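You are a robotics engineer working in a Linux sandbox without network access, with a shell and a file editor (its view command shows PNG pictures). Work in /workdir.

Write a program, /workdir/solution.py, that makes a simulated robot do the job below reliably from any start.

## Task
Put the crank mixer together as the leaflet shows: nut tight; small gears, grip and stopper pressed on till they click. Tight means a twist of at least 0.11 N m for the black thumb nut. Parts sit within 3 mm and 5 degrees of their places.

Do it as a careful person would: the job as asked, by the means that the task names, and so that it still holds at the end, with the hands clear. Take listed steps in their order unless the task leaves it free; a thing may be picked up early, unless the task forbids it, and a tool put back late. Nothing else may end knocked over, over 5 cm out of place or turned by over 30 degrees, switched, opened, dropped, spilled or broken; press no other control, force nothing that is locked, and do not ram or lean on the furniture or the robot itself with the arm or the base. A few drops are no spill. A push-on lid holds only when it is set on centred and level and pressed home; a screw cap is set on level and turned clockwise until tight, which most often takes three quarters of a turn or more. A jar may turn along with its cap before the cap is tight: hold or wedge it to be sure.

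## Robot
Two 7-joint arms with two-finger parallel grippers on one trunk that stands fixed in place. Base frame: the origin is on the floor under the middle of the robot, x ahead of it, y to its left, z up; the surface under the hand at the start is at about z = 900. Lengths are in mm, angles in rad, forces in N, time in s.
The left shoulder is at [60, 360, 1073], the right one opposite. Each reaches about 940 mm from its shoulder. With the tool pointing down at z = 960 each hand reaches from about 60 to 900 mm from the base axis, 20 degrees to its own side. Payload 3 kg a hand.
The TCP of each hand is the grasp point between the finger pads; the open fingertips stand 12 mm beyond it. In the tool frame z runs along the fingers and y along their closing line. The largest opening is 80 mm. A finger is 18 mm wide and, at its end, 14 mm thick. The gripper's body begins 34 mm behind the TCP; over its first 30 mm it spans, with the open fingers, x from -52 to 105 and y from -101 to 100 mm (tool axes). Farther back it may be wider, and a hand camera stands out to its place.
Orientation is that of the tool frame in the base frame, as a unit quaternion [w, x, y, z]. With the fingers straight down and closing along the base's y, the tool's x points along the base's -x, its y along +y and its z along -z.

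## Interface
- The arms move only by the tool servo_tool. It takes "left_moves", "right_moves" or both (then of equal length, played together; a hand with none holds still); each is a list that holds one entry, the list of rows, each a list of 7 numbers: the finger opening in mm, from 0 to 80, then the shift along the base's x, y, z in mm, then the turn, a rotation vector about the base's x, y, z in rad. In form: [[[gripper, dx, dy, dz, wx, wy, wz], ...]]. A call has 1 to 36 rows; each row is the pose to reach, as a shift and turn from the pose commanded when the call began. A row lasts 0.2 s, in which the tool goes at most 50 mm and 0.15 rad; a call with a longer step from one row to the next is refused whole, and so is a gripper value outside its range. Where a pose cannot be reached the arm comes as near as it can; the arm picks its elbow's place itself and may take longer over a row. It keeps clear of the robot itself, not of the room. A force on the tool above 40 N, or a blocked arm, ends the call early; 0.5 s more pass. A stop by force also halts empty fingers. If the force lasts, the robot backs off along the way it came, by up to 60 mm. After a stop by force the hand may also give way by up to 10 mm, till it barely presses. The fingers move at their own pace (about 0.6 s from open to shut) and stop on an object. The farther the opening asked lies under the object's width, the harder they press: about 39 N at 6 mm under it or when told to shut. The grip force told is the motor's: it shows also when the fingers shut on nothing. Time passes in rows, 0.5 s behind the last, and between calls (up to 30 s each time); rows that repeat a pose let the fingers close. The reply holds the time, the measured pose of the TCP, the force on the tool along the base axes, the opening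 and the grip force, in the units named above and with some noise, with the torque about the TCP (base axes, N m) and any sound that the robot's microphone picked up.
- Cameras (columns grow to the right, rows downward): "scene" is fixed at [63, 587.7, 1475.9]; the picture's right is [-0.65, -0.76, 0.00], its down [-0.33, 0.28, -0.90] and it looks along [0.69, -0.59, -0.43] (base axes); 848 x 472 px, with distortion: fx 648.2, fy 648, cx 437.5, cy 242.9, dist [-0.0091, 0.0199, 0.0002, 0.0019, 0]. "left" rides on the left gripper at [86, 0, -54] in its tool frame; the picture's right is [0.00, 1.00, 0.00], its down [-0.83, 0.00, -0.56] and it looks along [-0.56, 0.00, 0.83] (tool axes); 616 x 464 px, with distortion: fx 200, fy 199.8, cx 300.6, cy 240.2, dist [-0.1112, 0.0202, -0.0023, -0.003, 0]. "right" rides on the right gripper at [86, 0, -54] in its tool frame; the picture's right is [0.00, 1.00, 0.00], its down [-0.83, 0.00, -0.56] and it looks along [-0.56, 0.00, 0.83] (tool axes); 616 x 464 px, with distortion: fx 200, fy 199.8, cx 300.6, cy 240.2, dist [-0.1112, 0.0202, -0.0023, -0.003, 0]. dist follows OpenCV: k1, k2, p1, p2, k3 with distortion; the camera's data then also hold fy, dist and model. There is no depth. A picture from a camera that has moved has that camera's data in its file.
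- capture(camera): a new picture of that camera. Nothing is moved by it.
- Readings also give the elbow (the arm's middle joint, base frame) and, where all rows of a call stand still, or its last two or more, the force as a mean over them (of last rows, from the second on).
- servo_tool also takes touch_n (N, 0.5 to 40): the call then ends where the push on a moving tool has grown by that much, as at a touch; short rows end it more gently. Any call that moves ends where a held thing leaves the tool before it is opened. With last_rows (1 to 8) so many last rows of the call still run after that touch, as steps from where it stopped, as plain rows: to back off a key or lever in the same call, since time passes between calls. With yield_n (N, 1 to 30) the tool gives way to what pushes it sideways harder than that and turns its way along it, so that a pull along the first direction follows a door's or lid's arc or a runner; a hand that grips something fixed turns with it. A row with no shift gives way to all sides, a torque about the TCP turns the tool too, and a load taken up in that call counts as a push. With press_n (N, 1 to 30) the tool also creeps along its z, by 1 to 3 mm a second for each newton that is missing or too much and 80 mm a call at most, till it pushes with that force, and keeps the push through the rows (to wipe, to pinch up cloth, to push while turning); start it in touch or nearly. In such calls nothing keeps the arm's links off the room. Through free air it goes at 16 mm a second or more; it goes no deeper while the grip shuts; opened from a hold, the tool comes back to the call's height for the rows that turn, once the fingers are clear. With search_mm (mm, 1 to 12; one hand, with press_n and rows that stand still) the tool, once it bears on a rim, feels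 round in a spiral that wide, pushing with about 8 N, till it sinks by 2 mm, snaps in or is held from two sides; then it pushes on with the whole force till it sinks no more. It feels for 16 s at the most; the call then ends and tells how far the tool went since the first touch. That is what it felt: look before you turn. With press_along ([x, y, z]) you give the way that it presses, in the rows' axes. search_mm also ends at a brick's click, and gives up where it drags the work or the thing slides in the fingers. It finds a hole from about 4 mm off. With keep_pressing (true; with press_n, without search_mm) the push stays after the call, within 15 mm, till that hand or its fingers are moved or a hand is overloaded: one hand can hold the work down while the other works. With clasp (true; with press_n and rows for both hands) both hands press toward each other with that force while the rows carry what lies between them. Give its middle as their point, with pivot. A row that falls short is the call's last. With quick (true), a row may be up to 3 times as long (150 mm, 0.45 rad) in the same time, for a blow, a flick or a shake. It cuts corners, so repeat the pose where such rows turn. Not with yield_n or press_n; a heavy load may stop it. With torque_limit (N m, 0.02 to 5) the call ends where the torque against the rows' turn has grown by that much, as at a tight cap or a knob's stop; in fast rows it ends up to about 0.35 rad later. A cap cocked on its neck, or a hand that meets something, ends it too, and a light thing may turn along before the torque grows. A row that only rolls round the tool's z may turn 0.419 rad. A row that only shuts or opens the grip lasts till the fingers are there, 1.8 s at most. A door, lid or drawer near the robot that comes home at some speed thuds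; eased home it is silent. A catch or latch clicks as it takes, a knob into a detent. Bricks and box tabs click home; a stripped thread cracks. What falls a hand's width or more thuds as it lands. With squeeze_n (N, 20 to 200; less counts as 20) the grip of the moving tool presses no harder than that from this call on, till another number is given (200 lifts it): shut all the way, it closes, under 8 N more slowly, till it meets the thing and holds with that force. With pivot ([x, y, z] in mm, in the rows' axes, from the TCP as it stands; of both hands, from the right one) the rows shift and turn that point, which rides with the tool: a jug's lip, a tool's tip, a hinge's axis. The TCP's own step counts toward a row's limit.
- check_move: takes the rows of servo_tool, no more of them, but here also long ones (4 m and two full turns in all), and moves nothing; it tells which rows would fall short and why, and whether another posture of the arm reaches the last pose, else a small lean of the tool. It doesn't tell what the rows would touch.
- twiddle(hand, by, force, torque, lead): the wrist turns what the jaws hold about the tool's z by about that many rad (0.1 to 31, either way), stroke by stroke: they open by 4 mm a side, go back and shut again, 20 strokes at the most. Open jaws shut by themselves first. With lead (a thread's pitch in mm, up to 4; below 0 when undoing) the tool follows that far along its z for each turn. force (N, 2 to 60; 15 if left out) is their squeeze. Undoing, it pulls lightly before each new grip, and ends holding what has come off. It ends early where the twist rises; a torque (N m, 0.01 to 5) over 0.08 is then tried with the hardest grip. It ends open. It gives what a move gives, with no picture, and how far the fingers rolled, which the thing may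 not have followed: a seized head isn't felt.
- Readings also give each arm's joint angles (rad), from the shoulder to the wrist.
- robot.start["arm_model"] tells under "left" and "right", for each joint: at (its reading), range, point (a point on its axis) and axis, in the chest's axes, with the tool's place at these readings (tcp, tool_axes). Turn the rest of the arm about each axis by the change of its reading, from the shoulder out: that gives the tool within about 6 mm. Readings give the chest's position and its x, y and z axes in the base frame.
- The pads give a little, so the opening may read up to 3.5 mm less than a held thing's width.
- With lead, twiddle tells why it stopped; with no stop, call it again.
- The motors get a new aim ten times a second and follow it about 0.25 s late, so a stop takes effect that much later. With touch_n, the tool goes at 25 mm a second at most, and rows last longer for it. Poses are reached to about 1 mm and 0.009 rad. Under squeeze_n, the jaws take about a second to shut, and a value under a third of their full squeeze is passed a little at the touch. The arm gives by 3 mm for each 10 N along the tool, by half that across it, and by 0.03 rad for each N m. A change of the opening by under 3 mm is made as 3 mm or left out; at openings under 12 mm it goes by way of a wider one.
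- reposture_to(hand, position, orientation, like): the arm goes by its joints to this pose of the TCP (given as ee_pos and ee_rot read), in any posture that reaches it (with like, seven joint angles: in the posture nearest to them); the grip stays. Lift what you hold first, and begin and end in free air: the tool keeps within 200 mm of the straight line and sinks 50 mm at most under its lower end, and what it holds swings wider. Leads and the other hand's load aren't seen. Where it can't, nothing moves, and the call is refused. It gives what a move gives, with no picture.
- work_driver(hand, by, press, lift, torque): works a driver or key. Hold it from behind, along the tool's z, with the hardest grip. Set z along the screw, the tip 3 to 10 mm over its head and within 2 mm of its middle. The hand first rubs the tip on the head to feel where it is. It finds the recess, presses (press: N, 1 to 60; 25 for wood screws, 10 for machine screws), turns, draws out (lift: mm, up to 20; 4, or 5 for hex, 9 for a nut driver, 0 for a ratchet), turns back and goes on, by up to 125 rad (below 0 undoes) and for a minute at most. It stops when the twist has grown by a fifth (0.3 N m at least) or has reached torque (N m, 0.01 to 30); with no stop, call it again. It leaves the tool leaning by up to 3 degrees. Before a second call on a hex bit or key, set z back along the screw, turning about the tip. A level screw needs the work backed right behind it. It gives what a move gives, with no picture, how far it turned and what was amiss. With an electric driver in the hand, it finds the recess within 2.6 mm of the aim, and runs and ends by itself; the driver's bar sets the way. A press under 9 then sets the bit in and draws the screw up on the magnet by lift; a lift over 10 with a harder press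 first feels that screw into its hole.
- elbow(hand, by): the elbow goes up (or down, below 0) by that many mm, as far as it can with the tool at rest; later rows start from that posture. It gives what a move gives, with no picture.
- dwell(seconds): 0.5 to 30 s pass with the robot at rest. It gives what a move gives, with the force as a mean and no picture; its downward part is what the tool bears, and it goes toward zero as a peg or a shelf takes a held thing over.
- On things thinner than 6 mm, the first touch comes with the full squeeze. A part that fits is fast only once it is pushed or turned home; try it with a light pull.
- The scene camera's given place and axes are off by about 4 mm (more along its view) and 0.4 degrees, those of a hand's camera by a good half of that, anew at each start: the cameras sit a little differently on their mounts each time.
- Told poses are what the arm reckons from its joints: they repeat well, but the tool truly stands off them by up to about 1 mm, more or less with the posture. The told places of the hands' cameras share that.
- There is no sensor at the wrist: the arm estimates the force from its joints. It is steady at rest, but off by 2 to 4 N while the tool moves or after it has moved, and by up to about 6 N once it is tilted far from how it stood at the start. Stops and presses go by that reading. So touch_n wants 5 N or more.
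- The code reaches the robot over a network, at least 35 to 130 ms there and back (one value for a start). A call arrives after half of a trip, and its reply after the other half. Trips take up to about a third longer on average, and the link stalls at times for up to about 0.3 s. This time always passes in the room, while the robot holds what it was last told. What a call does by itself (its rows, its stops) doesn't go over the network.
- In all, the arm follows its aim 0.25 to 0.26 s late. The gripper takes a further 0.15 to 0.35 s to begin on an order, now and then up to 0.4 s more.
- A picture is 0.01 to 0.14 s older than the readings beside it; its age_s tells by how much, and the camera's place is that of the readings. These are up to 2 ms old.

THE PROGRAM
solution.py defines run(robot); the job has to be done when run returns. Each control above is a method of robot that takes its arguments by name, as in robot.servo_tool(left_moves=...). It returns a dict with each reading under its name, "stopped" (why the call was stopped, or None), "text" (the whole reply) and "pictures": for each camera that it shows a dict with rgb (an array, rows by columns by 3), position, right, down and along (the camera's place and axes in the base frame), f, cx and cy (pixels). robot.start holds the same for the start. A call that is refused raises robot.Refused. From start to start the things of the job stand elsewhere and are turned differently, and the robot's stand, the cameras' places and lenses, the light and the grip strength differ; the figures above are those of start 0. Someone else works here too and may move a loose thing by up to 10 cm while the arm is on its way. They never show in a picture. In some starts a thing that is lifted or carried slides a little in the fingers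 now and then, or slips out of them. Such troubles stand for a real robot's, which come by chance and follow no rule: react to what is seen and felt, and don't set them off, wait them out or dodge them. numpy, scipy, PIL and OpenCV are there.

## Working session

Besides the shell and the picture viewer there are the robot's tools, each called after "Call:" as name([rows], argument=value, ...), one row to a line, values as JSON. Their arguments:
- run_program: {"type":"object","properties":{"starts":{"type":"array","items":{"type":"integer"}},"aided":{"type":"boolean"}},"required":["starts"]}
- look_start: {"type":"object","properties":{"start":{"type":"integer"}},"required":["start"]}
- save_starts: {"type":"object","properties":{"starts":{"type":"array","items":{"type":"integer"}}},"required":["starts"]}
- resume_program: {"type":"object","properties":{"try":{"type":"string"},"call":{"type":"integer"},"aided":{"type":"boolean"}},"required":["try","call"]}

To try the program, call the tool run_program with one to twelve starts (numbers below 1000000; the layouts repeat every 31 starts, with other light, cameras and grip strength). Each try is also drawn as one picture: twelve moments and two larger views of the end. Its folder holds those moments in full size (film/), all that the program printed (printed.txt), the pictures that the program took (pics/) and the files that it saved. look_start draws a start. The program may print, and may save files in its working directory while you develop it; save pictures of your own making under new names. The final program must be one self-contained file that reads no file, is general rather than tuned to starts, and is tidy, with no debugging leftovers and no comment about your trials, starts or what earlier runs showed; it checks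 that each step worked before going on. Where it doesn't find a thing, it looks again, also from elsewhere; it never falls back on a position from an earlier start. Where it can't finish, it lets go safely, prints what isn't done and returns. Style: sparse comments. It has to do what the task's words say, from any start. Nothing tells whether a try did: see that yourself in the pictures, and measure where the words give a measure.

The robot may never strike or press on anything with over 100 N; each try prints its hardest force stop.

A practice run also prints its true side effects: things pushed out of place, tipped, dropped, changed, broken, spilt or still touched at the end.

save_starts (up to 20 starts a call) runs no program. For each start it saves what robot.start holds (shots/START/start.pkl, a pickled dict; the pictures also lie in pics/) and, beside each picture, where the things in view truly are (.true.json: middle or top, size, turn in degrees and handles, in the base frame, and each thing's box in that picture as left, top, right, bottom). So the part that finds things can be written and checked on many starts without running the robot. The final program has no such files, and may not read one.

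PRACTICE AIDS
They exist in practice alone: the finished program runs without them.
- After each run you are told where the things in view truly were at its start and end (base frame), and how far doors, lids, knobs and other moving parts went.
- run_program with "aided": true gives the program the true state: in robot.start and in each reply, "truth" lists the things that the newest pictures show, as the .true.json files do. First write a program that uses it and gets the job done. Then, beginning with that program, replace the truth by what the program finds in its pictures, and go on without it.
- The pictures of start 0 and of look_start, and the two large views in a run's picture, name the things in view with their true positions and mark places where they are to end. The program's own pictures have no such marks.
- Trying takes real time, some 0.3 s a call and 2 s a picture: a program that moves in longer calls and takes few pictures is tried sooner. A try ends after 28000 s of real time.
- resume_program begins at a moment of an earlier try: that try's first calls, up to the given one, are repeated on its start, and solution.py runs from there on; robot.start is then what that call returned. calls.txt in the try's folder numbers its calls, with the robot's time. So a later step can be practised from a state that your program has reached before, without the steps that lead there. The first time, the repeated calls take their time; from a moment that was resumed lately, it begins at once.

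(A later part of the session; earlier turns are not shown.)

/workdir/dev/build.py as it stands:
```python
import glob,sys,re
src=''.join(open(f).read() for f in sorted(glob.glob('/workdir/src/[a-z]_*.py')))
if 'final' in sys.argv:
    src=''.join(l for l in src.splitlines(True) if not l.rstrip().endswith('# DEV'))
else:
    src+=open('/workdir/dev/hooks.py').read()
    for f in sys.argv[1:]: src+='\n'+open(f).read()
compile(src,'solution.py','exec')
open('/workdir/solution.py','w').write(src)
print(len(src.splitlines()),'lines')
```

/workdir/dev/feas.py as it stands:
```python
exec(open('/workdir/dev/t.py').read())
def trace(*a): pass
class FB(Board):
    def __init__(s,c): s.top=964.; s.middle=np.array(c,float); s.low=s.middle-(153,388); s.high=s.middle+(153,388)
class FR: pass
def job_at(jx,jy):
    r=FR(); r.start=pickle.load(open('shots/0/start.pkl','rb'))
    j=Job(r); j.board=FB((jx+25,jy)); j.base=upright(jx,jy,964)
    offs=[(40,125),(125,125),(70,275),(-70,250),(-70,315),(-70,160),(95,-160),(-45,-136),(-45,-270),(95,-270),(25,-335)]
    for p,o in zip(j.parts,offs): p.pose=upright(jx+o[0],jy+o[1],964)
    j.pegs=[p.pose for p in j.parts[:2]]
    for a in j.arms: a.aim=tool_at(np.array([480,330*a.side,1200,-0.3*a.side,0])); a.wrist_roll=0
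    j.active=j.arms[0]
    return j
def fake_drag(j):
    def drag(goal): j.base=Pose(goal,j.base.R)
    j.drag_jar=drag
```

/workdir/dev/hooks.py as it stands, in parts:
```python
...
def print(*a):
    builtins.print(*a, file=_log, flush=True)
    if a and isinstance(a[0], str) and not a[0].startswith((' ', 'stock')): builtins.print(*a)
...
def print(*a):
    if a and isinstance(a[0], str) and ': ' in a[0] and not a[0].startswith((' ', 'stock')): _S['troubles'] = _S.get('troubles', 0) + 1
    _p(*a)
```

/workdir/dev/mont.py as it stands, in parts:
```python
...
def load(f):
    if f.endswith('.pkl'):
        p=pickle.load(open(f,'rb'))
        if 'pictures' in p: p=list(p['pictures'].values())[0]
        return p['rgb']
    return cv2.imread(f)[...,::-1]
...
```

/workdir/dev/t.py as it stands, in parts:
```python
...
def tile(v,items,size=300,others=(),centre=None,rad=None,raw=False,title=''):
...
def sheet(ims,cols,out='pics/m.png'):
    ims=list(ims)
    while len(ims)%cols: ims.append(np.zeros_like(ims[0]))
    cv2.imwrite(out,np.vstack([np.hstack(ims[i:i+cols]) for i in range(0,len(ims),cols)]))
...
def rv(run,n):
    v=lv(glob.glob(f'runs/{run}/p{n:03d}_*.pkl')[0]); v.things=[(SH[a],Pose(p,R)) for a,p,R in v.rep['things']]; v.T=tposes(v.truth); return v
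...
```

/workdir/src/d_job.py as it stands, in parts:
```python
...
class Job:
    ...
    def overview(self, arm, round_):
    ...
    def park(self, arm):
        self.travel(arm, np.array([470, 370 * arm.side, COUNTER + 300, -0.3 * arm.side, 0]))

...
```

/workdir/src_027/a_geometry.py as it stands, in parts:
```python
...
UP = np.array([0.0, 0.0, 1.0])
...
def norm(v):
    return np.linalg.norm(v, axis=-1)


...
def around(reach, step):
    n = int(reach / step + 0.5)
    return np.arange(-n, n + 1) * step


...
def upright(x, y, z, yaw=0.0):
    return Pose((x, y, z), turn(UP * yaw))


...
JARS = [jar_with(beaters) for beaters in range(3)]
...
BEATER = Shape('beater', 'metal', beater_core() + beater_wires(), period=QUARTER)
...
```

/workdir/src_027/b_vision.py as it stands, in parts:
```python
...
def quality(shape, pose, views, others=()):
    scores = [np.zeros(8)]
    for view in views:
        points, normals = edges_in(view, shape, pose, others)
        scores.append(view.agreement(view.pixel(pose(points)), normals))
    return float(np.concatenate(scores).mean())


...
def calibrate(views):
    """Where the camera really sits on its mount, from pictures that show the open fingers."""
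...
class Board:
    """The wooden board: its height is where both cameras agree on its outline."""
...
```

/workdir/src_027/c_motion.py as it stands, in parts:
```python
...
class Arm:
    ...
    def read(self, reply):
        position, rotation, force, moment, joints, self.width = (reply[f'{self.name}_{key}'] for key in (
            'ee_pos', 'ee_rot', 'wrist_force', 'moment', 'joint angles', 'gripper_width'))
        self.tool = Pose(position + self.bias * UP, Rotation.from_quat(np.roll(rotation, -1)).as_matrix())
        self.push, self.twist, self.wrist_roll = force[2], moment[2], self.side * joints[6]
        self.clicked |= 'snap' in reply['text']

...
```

```bash
cd /workdir; python3 - <<'E'
import pickle,numpy as np
r=pickle.load(open('shots/0/start.pkl','rb'))
print(r.keys())
for k,v in r['arm_model'].items(): print(k,v)
print(r['text'][:3000])
E
```

```text
dict_keys(['stopped', 'text', 'clock', 'left_ee_pos', 'left_ee_rot', 'left_wrist_force', 'left_moment', 'left_gripper_width', 'left_grip_force', 'left_joint angles', 'left_elbow', 'right_ee_pos', 'right_ee_rot', 'right_wrist_force', 'right_moment', 'right_gripper_width', 'right_grip_force', 'right_joint angles', 'right_elbow', 'chest position', 'chest axes', 'pictures', 'arm_model'])
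left {'at': [0.18884, -0.17645, 0.11275, 1.79786, 0.02025, 1.51844, 0.29932], 'range': [[-2.86234, 2.86234], [-1.72788, 1.72788], [-2.86234, 2.86234], [0.10472, 3.03687], [-2.86234, 2.86234], [-0.57596, 3.12414], [-3.64774, 2.07694]], 'point': [[60.0, 360.0, 0.0], [60.0, 360.0, 0.0], [5.5, 370.4, 311.1], [83.1, 346.1, 325.5], [453.1, 230.4, 388.0], [453.1, 230.4, 388.0], [537.3, 204.5, 281.1]], 'axis': [[0.0, 0.0, -1.0], [0.1877, 0.9822, 0.0], [0.1724, -0.0329, -0.9845], [0.2953, 0.9552, 0.0197], [-0.9544, 0.294, 0.0517], [0.2944, 0.9557, -0.0004], [-0.0005, 0.0006, 1.0]], 'slides': [False, False, False, False, False, False, False], 'tcp': [537.3, 204.4, 181.1], 'tool_axes': [[-1.0, -0.0005, -0.0005], [-0.0005, 1.0, -0.0006], [0.0005, -0.0006, -1.0]]}
right {'at': [0.14696, -0.05777, 0.10018, 1.7113, 0.00576, 1.48737, 0.24662], 'range': [[-2.86234, 2.86234], [-1.72788, 1.72788], [-2.86234, 2.86234], [0.10472, 3.03687], [-2.86234, 2.86234], [-0.57596, 3.12414], [-3.64774, 2.07694]], 'point': [[60.0, -360.0, 0.0], [60.0, -360.0, 0.0], [42.0, -362.7, 315.5], [121.8, -342.5, 320.2], [499.4, -247.0, 370.6], [499.4, -247.0, 370.6], [584.8, -225.5, 263.6]], 'axis': [[0.0, 0.0, 1.0], [-0.1464, 0.9892, 0.0], [-0.0571, -0.0085, 0.9983], [-0.2445, 0.9696, -0.0058], [0.9664, 0.2432, -0.083], [-0.244, 0.9698, 0.0], [0.0004, 0.0001, -1.0]], 'slides': [False, False, False, False, False, False, False], 'tcp': [584.9, -225.5, 163.6], 'tool_axes': [[-1.0, 0.0001, -0.0004], [0.0001, 1.0, 0.0001], [0.0004, 0.0001, -1.0]]}
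clock: 0.0
left_ee_pos: [537.4, 204.4, 1254.1]
left_ee_rot: [0.0, 0.0, 1.0, 0.0]
left_wrist_force: [0.0, 0.0, 0.0]
left_moment: [0.0, 0.0, 0.0]
left_gripper_width: 80.0
left_grip_force: 0.0
left_joint angles: [0.188, -0.176, 0.113, 1.798, 0.021, 1.518, 0.298]
left_elbow: [83.1, 346.1, 1397.9]
right_ee_pos: [584.7, -225.6, 1236.7]
right_ee_rot: [0.0, 0.0, 1.0, 0.0]
right_wrist_force: [0.0, 0.0, 0.0]
right_moment: [0.0, 0.0, 0.0]
right_gripper_width: 80.0
right_grip_force: 0.1
right_joint angles: [0.147, -0.058, 0.099, 1.712, 0.005, 1.487, 0.246]
right_elbow: [122.0, -343.0, 1393.0]
chest position: [0.1, -0.0, 1072.9]
chest axes: [[1.0, -0.0002, 0.0], [0.0002, 1.0, 0.0], [0.0, 0.0, 1.0]]
```

```bash
cd /workdir; ls runs/028_start127 | head -20; head -c 1200 runs/028_start127/calls.txt; echo; tail -5 runs/028_start127/calls.txt | cut -c1-300; grep -v '^   #' runs/028_start127/log.txt | cut -c1-260 | head -80
```

```text
calls.txt
film
film.png
log.txt
p000_right.pkl
p001_right.pkl
p002_left.pkl
p003_left.pkl
p004_left.pkl
p005_left.pkl
p006_left.pkl
p007_left.pkl
p008_left.pkl
p009_left.pkl
p010_left.pkl
p011_left.pkl
p012_left.pkl
p013_left.pkl
p014_left.pkl
p015_left.pkl
1 5.8 s servo_tool
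2 10.8 s servo_tool
3 12.0 s servo_tool
4 13.8 s servo_tool
5 16.5 s servo_tool
6 20.3 s servo_tool
7 25.3 s servo_tool
8 26.5 s servo_tool
9 28.3 s servo_tool
10 30.9 s servo_tool
11 31.0 s capture
12 33.4 s servo_tool
13 33.5 s capture
14 37.3 s servo_tool
15 40.3 s servo_tool
16 40.4 s capture
17 42.7 s servo_tool
18 42.9 s capture
19 75.3 s servo_tool
20 75.4 s capture
21 76.7 s servo_tool
22 79.5 s servo_tool
23 80.9 s servo_tool
24 82.3 s servo_tool
25 83.5 s servo_tool
26 84.5 s servo_tool
27 84.6 s capture
28 88.5 s servo_tool
29 88.5 s capture
30 89.7 s servo_tool
31 89.8 s capture
32 90.9 s servo_tool
33 94.3 s servo_tool
34 95.7 s servo_tool
35 95.9 s capture
36 100.1 s servo_tool
37 100.2 s capture
38 102.2 s servo_tool
39 102.3 s capture
40 103.4 s servo_tool
41 107.0 s servo_tool
42 108.0 s servo_tool
43 109.2 s servo_tool
44 109.3 s capture
45 112.9 s servo_tool
46 113.0 s capture
47 114.9 s servo_tool
48 115.0 s capture
49 116.1 s servo_tool
50 119.5 s servo_tool
51 120.7 s servo_tool
52 120.8 s capture
53 125.0 s servo_tool
54 125.1 s capture
55 127.4 s servo_tool
56 127.5 s capture
57 128.7 s servo_tool
58 132.3 s servo_tool
59 133.5 s servo_too
218 678.0 s capture
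219 712.1 s servo_tool
220 714.1 s servo_tool
221 715.8 s servo_tool
222 717.6 s servo_tool
 t12 left felt 965.3
 t26 right felt 964.2
stock top 965.3 bias 1.1 missing [] cpu 30: 
 t84 left plan beater [ 699.78  215.13 1043.8    -1.57    0.  ]
   aim off [0.2 0.2] stance [ 650.63   53.89 1087.31   -1.65   -0.  ]
 t107 left lower dz 1.3 F0.8 w10.8
 t109 left plan beater [ 784.84  215.11 1043.8    -1.57    0.  ]
   aim off [0.  0.6] stance [ 650.42  108.4  1086.54   -1.58   -0.  ]
 t132 left lower dz 0.1 F0.3 w10.8
 t135 left plan lid [ 728.8   365.38 1005.3    -3.14    0.  ]
   aim off [-0.3  0.1] stance [ 650.36   81.51 1118.89   -3.14    0.  ]
 t154 left lower dz -0.0 F0.7 w7.3
 t156 left plan small gear [589.21 340.15 983.3   -2.36   0.  ]
   aim off [0.  0.4] stance [ 650.21   55.23 1097.22   -2.36    0.  ]
 t175 left lower dz -0.7 F1.4 w15.4
 t184 left top dz 1.5 F2.5 w0.0
   t185.5 ! heard: snap
 t186 left press 20 dz 0.2 F19.3 w0.0
 t186 left plan small gear [589.17 405.31 983.3   -1.57   0.  ]
   t198.6 ! heard: thud, thud stopped in row 8 (left hand): the held thing left the tool; the commanded pose is now the measured one
small gear: it slipped out of the fingers
   t200.8 ! heard: thud, thud
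stock top 965.3 bias 1.1 missing ['small gear'] cpu 26: 
stock top 965.3 bias 1.1 missing ['small gear'] cpu 44: 
stock top 965.3 bias 1.1 missing ['small gear'] cpu 65: 
small gear: not found: small gear
stock top 965.3 bias 1.1 missing ['small gear'] cpu 23: 
stock top 965.3 bias 1.1 missing ['small gear'] cpu 47: 
stock top 965.3 bias 1.1 missing ['small gear'] cpu 67: 
small gear: not found: small gear
stock top 965.3 bias 1.1 missing ['small gear'] cpu 28: 
stock top 965.3 bias 1.1 missing ['small gear'] cpu 50: 
stock top 965.3 bias 1.1 missing ['small gear'] cpu 70: 
small gear: not found: small gear
stock top 965.3 bias 1.1 missing ['small gear'] cpu 27: 
   t677.9 ! right hand out of reach, approached as far as the arm can: row 9 (row 9: joint 1 at its end (1 is at the shoulder); short by 7.0 mm and 0.052 rad)
stock top 965.3 bias 1.1 missing ['small gear'] cpu 45: 
   t712.1 ! the right upper arm leant on something, up to 164 N stopped in row 14 (right hand): the arm was blocked (upper arm on something outside); the commanded pose is now the measured one
small gear: the arm was stopped in row 14 (right hand): the arm was blocked (upper arm on something outside); the commanded pose is now the measured one
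   t714.1 ! the right upper arm leant on something, up to 35 N stopped in row 3 (right hand): the arm was blocked (upper arm on something outside); the commanded pose is now the measured one
small gear: the arm was stopped in row 3 (right hand): the arm was blocked (upper arm on something outside); the commanded pose is now the measured one
   t715.8 ! the right forearm leant on something, up to 28 N stopped in row 4 (right hand): the arm was blocked; the commanded pose is now the measured one
small gear: the arm was stopped in row 4 (right hand): the arm was blocked; the commanded pose is now the measured one
Stopped: dev: too many troubles. Not fitted: small gear, large gear, cover, crank, nut, grip, stopper
   t717.6 ! the right forearm leant on something, up to 32 N stopped in row 3 (right hand): the arm was blocked (forearm on something outside); the commanded pose is now the measured one
The hand is not clear: the arm was stopped in row 3 (right hand): the arm was blocked (forearm on something outside); the commanded pose is now the measured one
```

```bash
cd /workdir; cat dev/x_slip.py; cat > dev/x_elbow.py <<'E'
def swivel(arm):
    r = arm.last; e = np.array(r[f'{arm.name}_elbow']); w = arm.tool((0, 0, -207)) - arm.shoulder
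    n = np.cross(UP, w); n /= norm(n)
    return (e - arm.shoulder) @ n * arm.side
_read2 = Arm.read
def read2(self, reply):
    _read2(self, reply); self.last = reply
Arm.read = read2
def run(robot):
    job = Job(robot)
    for arm in job.arms: arm.calibrate([])
    job.board = Board([arm.first_view for arm in job.arms])
    def show(tag, arm): print(tag, arm.name, 'out %.0f' % swivel(arm), arm.last[f'{arm.name}_elbow'], arm.last[f'{arm.name}_joint angles'])
    Arm.look = lambda self: show(' v', self)
    try:
        for k in range(3):
            for r in range(3):
                for arm in job.arms: job.overview(arm, r)
            print(' ---')
        arm = job.active
        job.park(arm); show('park', arm)
        for by in (50, 200):
            rep = robot.elbow(hand=arm.name, by=by); arm.read(rep); show('elbow', arm); print(rep['text'][-300:])
    except Exception as e: print(traceback.format_exc())
E
python3 dev/build.py dev/x_elbow.py
```

```text
_bring = Job.bring_over
_S['most'] = 10
def bring_over(self, arm, part):
    if 'rng' not in _S:
        _S['rng'] = np.random.default_rng(int(abs(self.robot.start['left_ee_pos'][0] * 10 + self.robot.start['right_ee_pos'][1] * 100)))
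        _S['todo'] = {int(_S['rng'].integers(2)), 9, 10}
    i, rng = self.parts.index(part), _S['rng']
    if i in _S['todo']:
        _S['todo'].discard(i)
        s = raised(arm.stance, 70)
        g = s + np.r_[rng.normal(0, 8, 2), 0, 0, 0]
        if i > 1:
            g[3] = arm.bearing(g) + rng.uniform(-1.2, 1.2); g[4] += 0.7
        else:
            g[4] += rng.uniform(-0.15, 0.15)
        arm.go(s, g)
        arm.jaws(60); self.robot.dwell(seconds=1)
        raise Trouble('it slipped out of the fingers (dev)')
    return _bring(self, arm, part)
Job.bring_over = bring_over
_put = Job.put_down
def put_down(self, arm, part, stance):
    trace(f'put down at {stance.round(2)}', arm)
    _put(self, arm, part, stance)
    v = arm.look(); note('put', part.shape, part.pose, v, self.things(part))
Job.put_down = put_down
_pick = Job.pick
def pick(self, arm, part, stance):
    if part.pose.lies: trace(f'pick lying {stance.round(2)}', arm)
    _pick(self, arm, part, stance)
    if part.pose.lies: trace(f'picked, fit {part.reference[2]:.2f}', arm, arm.tool.p[2] - stance[2])
Job.pick = pick
1692 lines
```

Call:
run_program(starts=[127])

```text
start 127: the program ran to its end; ended at 161 s after 56 calls; force stops 0; side effects: none; picture: runs/029_start127/film.png
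truly, at the start (base frame, mm): mixer jar middle [660.0, 90.0, 1010.0], turned -90.0 degrees; wire beater middle [785.0, 215.0, 1013.0], turned -90.0 degrees; wire beater middle [700.0, 215.0, 1013.0], turned -90.0 degrees; geared lid middle [730.0, 365.0, 991.0], turned -90.0 degrees; large yellow gear middle [590.0, 250.0, 979.0], turned -90.0 degrees; gear cover middle [755.0, -70.0, 973.0], turned -90.0 degrees; white crank middle [615.0, -69.0, 976.0], turned -90.0 degrees; small red gear middle [590.0, 405.0, 970.0], turned -90.0 degrees; small red gear middle [590.0, 340.0, 970.0], turned -90.0 degrees; black thumb nut middle [615.0, -180.0, 972.0], turned -90.0 degrees; red crank grip middle [755.0, -180.0, 980.0], turned -90.0 degrees; teal stopper middle [685.0, -245.0, 974.0], turned -90.0 degrees; pastry board middle [685.0, 90.0, 942.0], turned -90.0 degrees; kitchen scale tare button middle [664.0, 515.0, 919.0], slid to -0.0 (shut 0.0, open 2.0)
truly, at the end (base frame, mm): mixer jar middle [660.0, 90.0, 1010.0], turned -90.0 degrees; wire beater middle [785.0, 215.0, 1013.0], turned -90.0 degrees; wire beater middle [700.0, 215.0, 1013.0], turned -90.0 degrees; geared lid middle [730.0, 365.0, 991.0], turned -90.0 degrees; large yellow gear middle [590.0, 250.0, 979.0], turned -90.0 degrees; gear cover middle [755.0, -70.0, 973.0], turned -90.0 degrees; white crank middle [615.0, -69.0, 976.0], turned -90.0 degrees; small red gear middle [590.0, 405.0, 970.0], turned -90.0 degrees; small red gear middle [590.0, 340.0, 970.0], turned -90.0 degrees; black thumb nut middle [615.0, -180.0, 972.0], turned -90.0 degrees; red crank grip middle [755.0, -180.0, 980.0], turned -90.0 degrees; teal stopper middle [685.0, -245.0, 974.0], turned -90.0 degrees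; kitchen scale tare button middle [664.0, 515.0, 919.0], slid to -0.0 (shut 0.0, open 2.0); pastry board middle [685.0, 90.0, 942.0], turned -90.0 degrees; kitchen scale middle [750.0, 570.0, 909.0], turned -90.0 degrees
truly, parts that move: kitchen scale tare button slides from 0 (shut) to 2 (open) mm: -0 at the start, -0 to -0 on the way, -0 at the end; dial turns from 0 (shut) to 355 (open) degrees: 0 at the start, 0 to 0 on the way, 0 at the end
park right out 192 [32.0, -551.2, 1336.1] [1.115, -0.787, -0.806, 2.18, -0.534, 1.573, 0.18]
elbow right out 88 [-3.0, -446.9, 1380.9] [0.583, -0.543, -0.476, 2.206, -0.239, 1.435, -0.101]

right_moment: [-0.11, -0.06, 0.18]
right_gripper_width: 80.1
right_grip_force: 0.1
right_joint angles: [0.583, -0.543, -0.476, 2.206, -0.239, 1.435, -0.101]
right_elbow: [-3.0, -446.9, 1380.9]
chest position: [0.1, -0.1, 1073.1]
chest axes: [[1.0, 0.0, 0.0], [0.0, 1.0, -0.0001], [0.0, 0.0001, 1.0]]
elbow right out 61 [-7.0, -419.9, 1387.0] [0.412, -0.506, -0.346, 2.211, -0.166, 1.417, -0.169]
ht_grip_force: 0.1
right_joint angles: [0.412, -0.506, -0.346, 2.211, -0.166, 1.417, -0.169]
right_elbow: [-7.0, -419.9, 1387.0]
right hand out of reach, approached as far as the arm can: row 1
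chest position: [0.1, -0.1, 1073.1]
chest axes: [[1.0, 0.0, 0.0], [0.0, 1.0, -0.0001], [0.0, 0.0001, 1.0]]
```

```bash
cd /workdir; cat runs/029_start127/log.txt | cut -c1-160 | head -60
```

```text
 v left out -1 [157.9, 360.8, 1385.0] [0.03, 0.049, -0.051, 1.759, 0.002, 1.332, -0.021]
 v left out 3 [180.0, 326.2, 1374.9] [0.204, 0.136, 0.103, 1.648, -0.016, 1.358, 0.309]
 v right out 2 [179.0, -327.2, 1375.1] [0.227, 0.133, 0.066, 1.653, -0.009, 1.358, 0.295]
 v right out 12 [240.1, -261.1, 1327.0] [0.433, 0.426, 0.171, 1.239, -0.072, 1.482, 0.597]
 v left out -6 [202.9, 350.0, 1365.8] [0.133, 0.201, -0.115, 1.564, 0.017, 1.379, -0.883]
 v left out -6 [212.0, 295.9, 1355.0] [0.449, 0.276, -0.103, 1.456, 0.026, 1.41, 1.246]
 v right out 0 [227.9, -306.2, 1348.0] [0.304, 0.316, 0.012, 1.396, -0.003, 1.431, -0.586]
 v right out -5 [277.1, -205.1, 1261.9] [0.653, 0.698, -0.108, 0.794, 0.068, 1.648, 1.477]
 v left out 15 [97.0, 378.9, 1397.1] [0.241, -0.145, -0.339, 1.974, -0.049, 1.309, 0.419]
 v left out 6 [110.2, 353.1, 1396.1] [0.428, -0.103, -0.175, 1.936, -0.021, 1.311, -0.14]
 v right out 7 [109.1, -355.1, 1395.9] [0.457, -0.108, -0.213, 1.939, -0.026, 1.311, 0.749]
 v right out -2 [162.0, -295.8, 1377.1] [0.592, 0.122, -0.049, 1.663, 0.003, 1.356, 0.14]
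 ---
 v left out -5 [158.9, 357.0, 1384.0] [0.302, 0.056, -0.333, 1.754, 0.021, 1.337, -0.038]
 v left out -6 [176.9, 318.0, 1374.9] [0.454, 0.136, -0.168, 1.648, 0.023, 1.356, 0.283]
 v right out -6 [176.9, -319.0, 1374.9] [0.466, 0.136, -0.19, 1.648, 0.023, 1.361, 0.272]
 v right out -9 [229.0, -244.1, 1326.9] [0.658, 0.426, -0.136, 1.239, 0.059, 1.48, 0.529]
 v left out -21 [202.8, 334.9, 1366.3] [0.414, 0.215, -0.435, 1.564, 0.094, 1.379, -0.929]
 v left out -29 [206.1, 273.0, 1352.2] [0.766, 0.307, -0.487, 1.449, 0.141, 1.422, 1.176]
 v right out -19 [221.9, -288.0, 1347.1] [0.553, 0.325, -0.297, 1.398, 0.096, 1.431, -0.644]
 v right out -21 [270.0, -191.9, 1258.0] [0.803, 0.731, -0.428, 0.782, 0.279, 1.669, 1.403]
 v left out 36 [94.9, 399.9, 1395.0] [0.627, -0.183, -0.691, 1.976, -0.126, 1.312, 0.476]
 v left out 18 [113.0, 364.9, 1394.9] [0.803, -0.12, -0.529, 1.939, -0.066, 1.309, -0.106]
 v right out 19 [111.0, -368.0, 1395.1] [0.799, -0.127, -0.538, 1.944, -0.066, 1.307, 0.787]
 v right out -12 [157.0, -287.0, 1375.8] [0.897, 0.134, -0.377, 1.66, 0.049, 1.363, 0.112]
 ---
 v left out -13 [160.0, 348.8, 1384.2] [0.689, 0.072, -0.735, 1.752, 0.051, 1.342, -0.056]
 v left out -21 [175.0, 302.9, 1374.0] [0.81, 0.162, -0.557, 1.641, 0.089, 1.368, 0.241]
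 v right out -19 [173.0, -306.0, 1375.1] [0.806, 0.152, -0.559, 1.655, 0.079, 1.356, 0.236]
 v right out -34 [217.0, -222.1, 1324.0] [0.904, 0.456, -0.478, 1.241, 0.208, 1.487, 0.452]
 v left out -56 [206.0, 300.1, 1359.0] [0.822, 0.311, -0.934, 1.55, 0.251, 1.41, -1.03]
 v left out -87 [192.9, 216.1, 1334.1] [1.211, 0.494, -1.119, 1.435, 0.44, 1.487, 1.005]
 v right out -51 [215.1, -256.0, 1341.1] [0.895, 0.398, -0.744, 1.391, 0.265, 1.452, -0.742]
 v right out -35 [268.0, -176.1, 1245.0] [0.939, 0.826, -0.803, 0.738, 0.564, 1.735, 1.326]
 v left out 144 [102.0, 510.0, 1360.1] [1.33, -0.538, -1.197, 1.951, -0.503, 1.422, 0.768]
 v left out 145 [166.0, 483.0, 1357.3] [1.775, -0.541, -1.265, 1.908, -0.518, 1.436, 0.232]
 v right out 54 [122.9, -401.0, 1391.0] [1.347, -0.216, -1.026, 1.934, -0.187, 1.326, 0.878]
 v right out -46 [140.0, -257.1, 1371.9] [1.482, 0.22, -1.037, 1.663, 0.192, 1.367, 0.016]
 ---
park right out 192 [32.0, -551.2, 1336.1] [1.115, -0.787, -0.806, 2.18, -0.534, 1.573, 0.18]
elbow right out 88 [-3.0, -446.9, 1380.9] [0.583, -0.543, -0.476, 2.206, -0.239, 1.435, -0.101]

right_moment: [-0.11, -0.06, 0.18]
right_gripper_width: 80.1
right_grip_force: 0.1
right_joint angles: [0.583, -0.543, -0.476, 2.206, -0.239, 1.435, -0.101]
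right_elbow: [-3.0, -446.9, 1380.9]
chest position: [0.1, -0.1, 1073.1]
chest axes: [[1.0, 0.0, 0.0], [0.0, 1.0, -0.0001], [0.0, 0.0001, 1.0]]
   t160.6 ! right hand out of reach, approached as far as the arm can: row 1
elbow right out 61 [-7.0, -419.9, 1387.0] [0.412, -0.506, -0.346, 2.211, -0.166, 1.417, -0.169]
ht_grip_force: 0.1
right_joint angles: [0.412, -0.506, -0.346, 2.211, -0.166, 1.417, -0.169]
right_elbow: [-7.0, -419.9, 1387.0]
right hand out of reach, approached as far as the arm can: row 1
chest position: [0.1, -0.1, 1073.1]
chest axes: [[1.0, 0.0, 0.0], [0.0, 1.0, -0.0001], [0.0, 0.0001, 1.0]]
```

```bash
cd /workdir; cat /tmp/h1.py; python3 /tmp/h1.py | cut -c1-220
```

```text
import re,glob
for f in sorted(glob.glob('runs/0[12]*/log.txt')):
    part=None; seen=False
    for l in open(f):
        m=re.search(r'plan ([a-z ]+) \[',l)
        if m: part=m.group(1); seen=False
        if 'SLID' in l and not seen: print(f[5:-8],part,'SLID',re.search(r'hold.*SLID',l).group(0)); seen=True
        if 'left the tool' in l: print(f[5:-8],part,'OUT',l.strip()[:60])
016_start2 small gear OUT t162.4 ! heard: thud stopped in row 7 (left hand): the held 
016_start6 lid OUT t114.5 ! stopped in row 10 (left hand): the held thing left 
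017_start11 grip OUT t381.9 ! heard: thud stopped in row 7 (right hand): the held
017_start11 stopper OUT t464.6 ! stopped in row 7 (right hand): the held thing left 
017_start7 nut OUT t440.8 ! stopped in row 5 (right hand): the held thing left 
021_start16 small gear SLID hold q0.35 steady q0.19 loose q0.35 [ 0.7 -0.1  2.4] pitch -0.8 SLID
022_start20 beater SLID hold q0.37 steady q0.12 loose q0.35 [0.  1.1 5.7] pitch -0.8 SLID
022_start20 small gear OUT t183.1 ! heard: thud stopped in row 8 (left hand): the held 
022_start20 small gear OUT t229.8 ! stopped in row 5 (left hand): the held thing left t
025_start1 cover SLID hold q0.68 steady q-0.16 loose q0.64 [-1.2 -0.   6.6] pitch -0.8 SLID
025_start1 stopper SLID hold q0.33 steady q0.18 loose q0.33 [-3.1  0.  -2.3] pitch -16.9 SLID
025_start1 stopper SLID hold q0.32 steady q0.22 loose q0.39 [-1.5  0.  -2.8] pitch -14.9 SLID
025_start1 stopper SLID hold q0.33 steady q0.16 loose q0.30 [-8.3 -0.1 -7.8] pitch -17.1 SLID
025_start1 stopper SLID hold q0.32 steady q0.06 loose q0.43 [-9.1  0.  -0.5] pitch -17.6 SLID
025_start3 stopper SLID hold q0.31 steady q0.21 loose q0.37 [ 0.4 -0.  -3.6] pitch -8.4 SLID
025_start3 stopper SLID hold q0.34 steady q0.09 loose q0.39 [-6.7 -0.1 -2.8] pitch -17.1 SLID
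028_start127 small gear OUT t198.6 ! heard: thud, thud stopped in row 8 (left hand): the
028_start129 lid OUT t127.5 ! heard: thud stopped in row 9 (left hand): the held 
028_start130 crank OUT t275.7 ! stopped in row 5 (right hand): the held thing left 
028_start132 crank SLID hold q0.55 steady q0.32 loose q0.54 [-1.1  0.2  0.8] pitch -5.1 SLID
028_start134 small gear SLID hold q0.29 steady q0.04 loose q0.36 [-5.1 -0.   6.2] pitch -7.9 SLID
```

```bash
cd /workdir; sed -n 1,60p runs/028_start124/log.txt | cut -c1-200; grep -h 'track jar' runs/02[58]_*/log.txt | sed 's/.*yaw //' | sort -n | tr '\n' ' '
```

```text
 t12 left felt 964.0
 t28 right felt 963.8
stock top 964.0 bias 0.2 missing [] cpu 27: 
   #4 track jar L0.68 q0.45 at [709.7  -9.8 964. ] yaw -0.6
   #5 track jar L0.67 q0.42 at [689.3  -0.3 964. ] yaw -0.8
 t83 left plan beater [ 749.09  114.99 1042.5    -1.57    0.  ]
   #6 check jar L0.83 q0.43 at [688.6  -1.  964. ] yaw -0.8
   #6 part beater L0.00 q0.32 at [749.8 115.4 964. ] yaw -0.2
   #7 part beater L0.00 q0.33 at [749.8 115.1 964. ] yaw -0.3
   #9 hold q0.39 steady q0.43  at [ 689.3  -26.2 1071.7] yaw -0.7
   #9 track jar L0.90 q0.47 at [689.9  -0.3 964. ] yaw -0.3
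   #10 hold q0.39 steady q0.40  at [ 689.5  -27.4 1007.1] yaw 0.1
   #10 track jar L0.87 q0.46 at [689.8  -0.9 964. ] yaw -0.2
   aim off [-0.1  0.5] stance [ 689.67  -27.98 1085.43   -1.57   -0.  ]
 t105 left lower dz -0.1 F1.2 w10.8
   #11 track jar L0.86 q0.38 at [689.8  -0.8 964. ] yaw -0.2
   #11 fitted 0.36 beater L0.00 q0.36 at [689.7 -27.7 973. ] yaw 0.2
 t107 left plan beater [ 834.06  114.93 1045.35   -2.36   -0.5 ]
   #12 part beater L0.00 q0.26 at [835.4 115.5 964. ] yaw 0.0
   #13 part beater L0.00 q0.25 at [835.2 115.2 964. ] yaw -0.7
   #15 hold q0.31 steady q0.31  at [ 689.6   26.2 1080.3] yaw -0.3
   #15 track jar L0.89 q0.37 at [690.2   0.2 964. ] yaw -0.2
   #16 hold q0.31 steady q0.37  at [ 689.8   27.  1007.5] yaw -0.3
   #16 track jar L0.88 q0.43 at [689.5  -0.1 964. ] yaw 7.9
   aim off [0.6 0. ] stance [ 685.58   26.32 1088.97   -2.21   -0.5 ]
 t127 left lower dz 27.8 F2.1 w10.8
 t129 left lower dz 27.7 F1.7 w10.8
   t137.1 ! the left tool went since the first touch: [3.8, 0.5, -28.6] stopped in row 6 (left hand): it sank and bears again, or is held from two sides; the commanded pose is now the measured one
 t138 left lower dz -0.8 F11.2 w10.8
   #17 track jar L0.85 q0.38 at [689.7  -0.2 964. ] yaw 0.1
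   #17 fitted 0.27 beater L0.00 q0.27 at [689.5  26.7 973. ] yaw 9.3
 t142 left plan lid [ 780.02  263.96 1004.     -3.14    0.  ]
   #18 check jar L0.80 q0.45 at [687.6  -0.2 964. ] yaw 0.1
   #18 part lid L0.97 q0.64 at [780.3 264.7 964. ] yaw 0.0
   #19 part lid L0.98 q0.64 at [780.1 265.3 964. ] yaw 0.1
   #21 hold q0.60 steady q0.55  at [ 689.5   -0.9 1079.8] yaw 0.1
   #21 check jar L0.68 q0.55 at [689.7  -0.2 964. ] yaw 0.1
   aim off [ 0.1 -0.7] stance [ 690.09   -0.27 1117.9    -3.14    0.  ]
 t160 left lower dz -0.0 F0.5 w7.0
   #22 track lid L0.97 q0.64 at [ 690.1   -0.5 1049. ] yaw 0.0
   #22 fitted 1.60 lid L0.97 q0.64 at [ 690.    -0.5 1049. ] yaw 0.0
 t162 left plan small gear [640.52 239.79 982.    -2.36   0.  ]
   #23 check jar L0.60 q0.45 at [689.4   0.2 964. ] yaw 0.0
   #23 part small gear L0.85 q0.52 at [640.  240.3 964. ] yaw -0.0
   #24 part small gear L0.89 q0.48 at [639.9 240.1 964. ] yaw -0.0
   #26 hold q0.39 steady q0.38  at [ 690.2  -27.7 1110.5] yaw 0.0
   #26 track lid L0.96 q0.62 at [ 690.    0. 1049.] yaw 0.1
   #27 hold q0.39 steady q0.35  at [ 689.9  -26.4 1078.1] yaw 0.0
   #27 track lid L0.85 q0.55 at [ 689.9   -0.6 1049. ] yaw -0.2
   aim off [-0.5 -0. ] stance [ 690.1   -27.18 1095.8    -2.36    0.  ]
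 t181 left lower dz -0.8 F1.0 w15.4
   #28 track lid L0.91 q0.61 at [ 690.2   -0.8 1049. ] yaw -0.4
   #28 fitted 1.27 small gear L0.00 q0.47 at [ 689.6  -28.4 1061.5] yaw -0.4
 t190 left top dz 1.3 F1.3 w0.0
   t191.4 ! heard: snap
 t191 left press 20 dz 0.0 F19.9 w0.0
 t192 left plan small gear [640.7  304.74 982.    -1.57   0.  ]
   #29 check jar L0.75 q0.41 at [690.2  -1.5 964. ] yaw -0.4
   #29 part small gear L0.86 q0.49 at [639.9 304.9 964. ] yaw -0.0
   #30 part small gear L0.90 q0.43 at [640.  305.6 964. ] yaw 0.0
-17.8 -1.5 -1.3 -1.1 -0.9 -0.8 -0.7 -0.6 -0.6 -0.6 -0.6 -0.6 -0.6 -0.5 -0.5 -0.5 -0.5 -0.5 -0.4 -0.4 -0.4 -0.4 -0.4 -0.3 -0.3 -0.3 -0.3 -0.3 -0.3 -0.3 -0.3 -0.2 -0.2 -0.2 -0.2 -0.2 -0.2 -0.2 -0.2 -0.2 -0.2 -0.2 -0.2 -0.2 -0.2 -0.1 -0.1 -0.1 -0.1 -0.1 -0.1 -0.1 -0.1 -0.1 -0.1 -0.1 -0.1 -0.0 -0.0 -0.0 -0.0 -0.0 0.0 0.0 0.0 0.0 0.0 0.0 0.0 0.0 0.0 0.0 0.1 0.1 0.1 0.1 0.1 0.1 0.1 0.1 0.1 0.1 0.2 0.2 0.2 0.2 0.2 0.2 0.3 0.4 0.4 0.4 0.4 0.4 0.4 0.5 0.5 0.6 0.7 0.8 0.9 0.9 1.0 1.1 1.6 7.9 
```

```bash
cd /workdir; grep -B4 -A8 -e 'track jar.*yaw -17.8' runs/02[58]_*/log.txt | cut -c1-200; cat > /tmp/v1.py <<'E'
exec(open('dev/t.py').read())
ims=[]
for n in (15,16):
    v=rv('028_start124',n); base=[p for s,p in v.things if s.name=='jar'][0]
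    ims+= [tile(v,[(JARS[1],base)],420,raw=True), tile(v,[(JARS[1],base)],420,others=[(s,p) for s,p in v.things if s is BEATER][1:2])]
    oth=[(s,p) for s,p in v.things if s is BEATER][1:2]
    print([(round(np.degrees(a)),round(quality(JARS[1],base@upright(0,0,0,a),[v],oth),3)) for a in around(.2,.025)])
sheet(ims,2)
E
python3 /tmp/v1.py
```

```text
runs/025_start12/log.txt- t12 left felt 964.3
runs/025_start12/log.txt- t26 right felt 963.5
runs/025_start12/log.txt-stock top 964.3 bias 0.8 missing [] cpu 25: beater err [-0.7  0.7  0.3] yaw 3.3
runs/025_start12/log.txt:   #4 track jar L0.18 q0.06 err [-45.7  -0.6   0.3] yaw -17.8
runs/025_start12/log.txt-   #4 track again jar L0.85 q0.35 err [-0.3  1.5  0.3] yaw -0.8
runs/025_start12/log.txt-   #5 track jar L0.81 q0.42 err [0.9 0.7 0.3] yaw -0.0
runs/025_start12/log.txt-   #6 track jar L0.65 q0.41 err [0.5 0.1 0.3] yaw 0.5
runs/025_start12/log.txt- t85 left plan beater [ 749.13  116.13 1042.8    -1.57    0.  ]
runs/025_start12/log.txt-   #7 check jar L0.83 q0.40 err [-0.4  0.3  0.3] yaw 0.5
runs/025_start12/log.txt-   #7 part beater L0.00 q0.28 err [-1.2  0.2  0.3] yaw 0.2
runs/025_start12/log.txt-   #8 part beater L0.00 q0.28 err [-1.2  0.2  0.3] yaw 0.1
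runs/025_start12/log.txt-   #10 hold q0.31 steady q0.39  err [-1.4  0.1  0.5] yaw -0.3
[(-11, 0.31), (-10, 0.314), (-9, 0.314), (-7, 0.338), (-6, 0.355), (-4, 0.359), (-3, 0.375), (-1, 0.379), (0, 0.375), (1, 0.364), (3, 0.344), (4, 0.327), (6, 0.306), (7, 0.3), (9, 0.295), (10, 0.291), (11, 0.285)]
[(-11, 0.371), (-10, 0.379), (-9, 0.355), (-7, 0.366), (-6, 0.376), (-4, 0.386), (-3, 0.403), (-1, 0.388), (0, 0.391), (1, 0.391), (3, 0.402), (4, 0.409), (6, 0.405), (7, 0.404), (9, 0.39), (10, 0.373), (11, 0.364)]
```

View /workdir/pics/m.png

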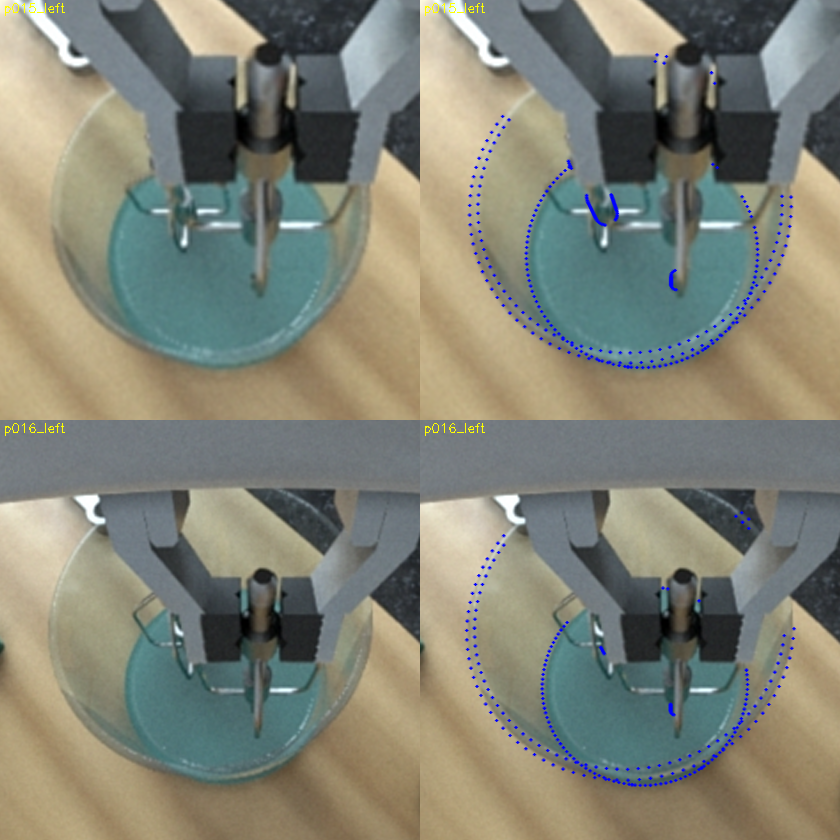

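```bash
cd /workdir; grep -h 'fitted.* beater' runs/02[1258]_*/log.txt | sed 's/.*yaw //' | sort -n | tr '\n' ' '; echo; grep -h 'lower dz' runs/028_*/log.txt | grep 'w15' | tr '\n' ';' | cut -c1-900; echo;  grep -h -A6 'plan small gear' runs/028_start13[01]/log.txt | head -0; grep -h 'aim off' -B0 -A1 runs/028_*/log.txt | grep -B1 'w15' | grep aim | cut -c1-90; cat /tmp/t8.py; cat /tmp/before.txt | head -20
```

```text
-0.9 -0.8 -0.8 -0.8 -0.7 -0.7 -0.7 -0.6 -0.5 -0.5 -0.4 -0.4 -0.4 -0.4 -0.4 -0.4 -0.4 -0.4 -0.3 -0.3 -0.3 -0.2 -0.2 -0.2 -0.2 -0.2 -0.1 -0.1 -0.1 -0.1 -0.1 -0.1 -0.0 0.0 0.0 Stopped: dev: too many troubles. Not fitted: beater, beater, lid, small gear, small gear, large gear, cover, crank, nut, grip, stopper Stopped: gave up on the beater. Not fitted: beater, lid, small gear, small gear, large gear, cover, crank, nut, grip, stopper Stopped: the board is not felt where it is seen. Not fitted: beater, beater, lid, small gear, small gear, large gear, cover, crank, nut, grip, stopper 0.1 0.2 0.2 0.2 0.3 0.3 0.4 0.7 1.0 1.2 2.1 9.3 
 t181 left lower dz -0.8 F1.0 w15.4; t211 left lower dz -0.3 F0.9 w15.7; t153 left lower dz -0.2 F-1.1 w15.4; t184 left lower dz 0.2 F0.1 w15.6; t157 left lower dz 0.4 F0.7 w15.6; t175 left lower dz -0.7 F1.4 w15.4; t159 left lower dz 0.0 F-0.1 w15.5; t189 left lower dz -0.2 F0.1 w15.8; t212 left lower dz 0.2 F-0.3 w15.4; t243 left lower dz -0.1 F-1.0 w15.7; t157 left lower dz -0.3 F2.7 w15.5; t186 left lower dz 0.2 F3.8 w15.6; t159 right lower dz 0.0 F-0.2 w15.4; t192 left lower dz -0.1 F1.2 w15.4; t165 left lower dz -0.2 F1.1 w15.5; t194 left lower dz 0.1 F-0.7 w15.5; t153 left lower dz 0.2 F1.7 w15.5; t182 left lower dz 0.0 F3.5 w15.8; t160 left lower dz -0.7 F0.0 w15.7; t166 left lower dz -0.1 F-1.5 w15.5; t192 right lower dz -0.3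 F3.1 w15.5; t225 left lower dz 0.3 F-0.9 w15.5;

   aim off [-0.5 -0. ] stance [ 690.1   -27.18 1095.8    -2.36    0.  ]
   aim off [ 0.7 -0.1] stance [ 690.54   26.54 1096.03   -1.57    0.  ]
   aim off [-0.   0.1] stance [ 659.42   13.35 1096.67   -2.36    0.  ]
   aim off [-0.1  0.1] stance [ 661.35   67.   1096.17   -1.57   -0.  ]
   aim off [-0.1  0.4] stance [ 660.3    13.38 1096.95   -0.79   -0.  ]
   aim off [0.  0.4] stance [ 650.21   55.23 1097.22   -2.36    0.  ]
   aim off [-0.2  0.3] stance [ 660.07   13.29 1096.27   -2.35   -0.  ]
   aim off [ 0.8 -0.1] stance [ 660.37   67.47 1096.33   -1.57    0.  ]
   aim off [-0.2 -0. ] stance [ 661.01  -37.17 1096.57    0.79   -0.  ]
   aim off [-0.2 -0.2] stance [ 660.58   17.91 1097.13   -1.57    0.  ]
   aim off [0.  0.1] stance [ 660.04   13.11 1096.17   -0.79   -0.  ]
   aim off [0.3 0. ] stance [ 661.31   65.63 1096.27   -1.57    0.  ]
   aim off [-0.1 -0.1] stance [ 660.83  -87.17 1096.47    0.78   -0.  ]
   aim off [-0.  -0.2] stance [ 660.37  -32.53 1097.12   -0.79   -0.  ]
   aim off [-0.4 -0.2] stance [ 681.48    9.09 1096.27   -0.79    0.  ]
   aim off [ 0.2 -0.2] stance [ 682.52   64.04 1096.25   -1.57   -0.  ]
   aim off [ 0.4 -0.2] stance [ 660.04   13.83 1096.95   -0.79   -0.  ]
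   aim off [ 0.2 -0. ] stance [ 660.52   67.05 1096.91   -1.57   -0.  ]
   aim off [0.1 0.4] stance [ 660.05  -36.77 1096.1    -1.57    0.  ]
   aim off [-0.3  0.2] stance [ 659.96  -87.39 1095.75    0.79    0.  ]
   aim off [-0.3 -0.3] stance [ 659.05  -32.74 1096.07   -0.79   -0.  ]
exec(open('/workdir/dev/feas.py').read())
import collections
c=collections.defaultdict(list)
for n in range(31):
    T=alltruth(n); j=[t for t in T if t['name']=='mixer jar'][0]; c[tuple(j['centre'][:2])].append(n)
for (jx,jy),ns in sorted(c.items()):
    j=job_at(jx,jy); fake_drag(j); out=[]
    for part in j.parts:
        j.place_jar()
        p=j.plan(part,part.pose)
        out.append(f'{part.shape.name[:7]}:'+(f'{p[0].name[0]}{p[1][3]:.1f}/{p[1][4]:.1f}' if p else 'NONE'))
        if p: j.active=p[0]
        part.fitted=part.done=True
    print((jx,jy),ns,j.base.p[:2],*out)
print(job_at(660,0).arms[1].shoulder)
(660.0, -60.0) [7, 11, 16] [660. -60.] beater:l-1.6/0.1 beater:l-1.6/0.3 lid:l0.0/0.0 small g:r0.8/0.0 small g:l-0.8/0.0 large g:l-1.0/0.0 cover:r1.6/0.0 crank:r1.6/0.0 nut:r0.3/0.0 grip:r0.8/0.0 stopper:r3.1/-0.1
(660.0, -10.0) [5, 10] [660. -10.] beater:l-1.6/0.0 beater:l-1.6/0.0 lid:l0.0/0.0 small g:l-0.8/0.0 small g:l-0.8/0.0 large g:l-1.0/0.0 cover:r1.6/0.0 crank:r1.6/0.0 nut:r0.3/0.0 grip:r0.8/0.0 stopper:r3.1/-0.1
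(660.0, 40.0) [1, 2, 4, 6, 9, 15, 18, 19, 21, 22, 23, 25, 27, 28, 29, 30] [660.  40.] beater:l-1.6/0.0 beater:l-1.6/0.0 lid:l0.0/0.0 small g:l-0.8/0.0 small g:l-0.8/0.0 large g:l-1.0/0.0 cover:r1.6/0.0 crank:r1.6/0.0 nut:r0.3/0.0 grip:r0.8/0.0 stopper:r3.1/-0.1
(660.0, 90.0) [3, 13, 17] [649.  83.] beater:l-1.6/0.0 beater:l-1.6/0.0 lid:l0.0/0.0 small g:l-0.8/0.0 small g:l-0.8/0.0 large g:l-1.0/0.0 cover:r1.6/0.0 crank:r1.6/0.0 nut:r0.3/0.0 grip:r0.8/0.0 stopper:r3.1/-0.1
(710.0, -60.0) [14] [667. -35.] beater:l-1.6/0.0 beater:l-2.6/-0.5 lid:l0.0/0.0 small g:l-0.8/0.0 small g:l-0.8/0.0 large g:l-1.0/0.0 cover:r1.6/0.0 crank:r1.6/0.0 nut:r0.3/0.0 grip:r0.8/0.0 stopper:r3.1/-0.1
(710.0, -10.0) [0, 12] [687.  -1.] beater:l-1.6/0.0 beater:l-2.6/-0.5 lid:l0.0/0.0 small g:l-0.8/0.0 small g:l-0.8/0.0 large g:l-1.0/0.0 cover:r1.6/0.0 crank:r1.6/0.0 nut:r0.3/0.0 grip:r0.8/0.0 stopper:r3.1/-0.1
(710.0, 40.0) [8, 20, 24, 26] [683.  33.] beater:l-1.6/0.0 beater:l0.5/0.3 lid:l0.0/0.0 small g:l-0.8/0.0 small g:l-0.8/0.0 large g:l-1.0/0.0 cover:r1.6/0.0 crank:r1.6/0.0 nut:r0.3/0.0 grip:r0.8/0.0 stopper:r3.1/-0.1
[  60.03 -360.01 1072.9 ]
```

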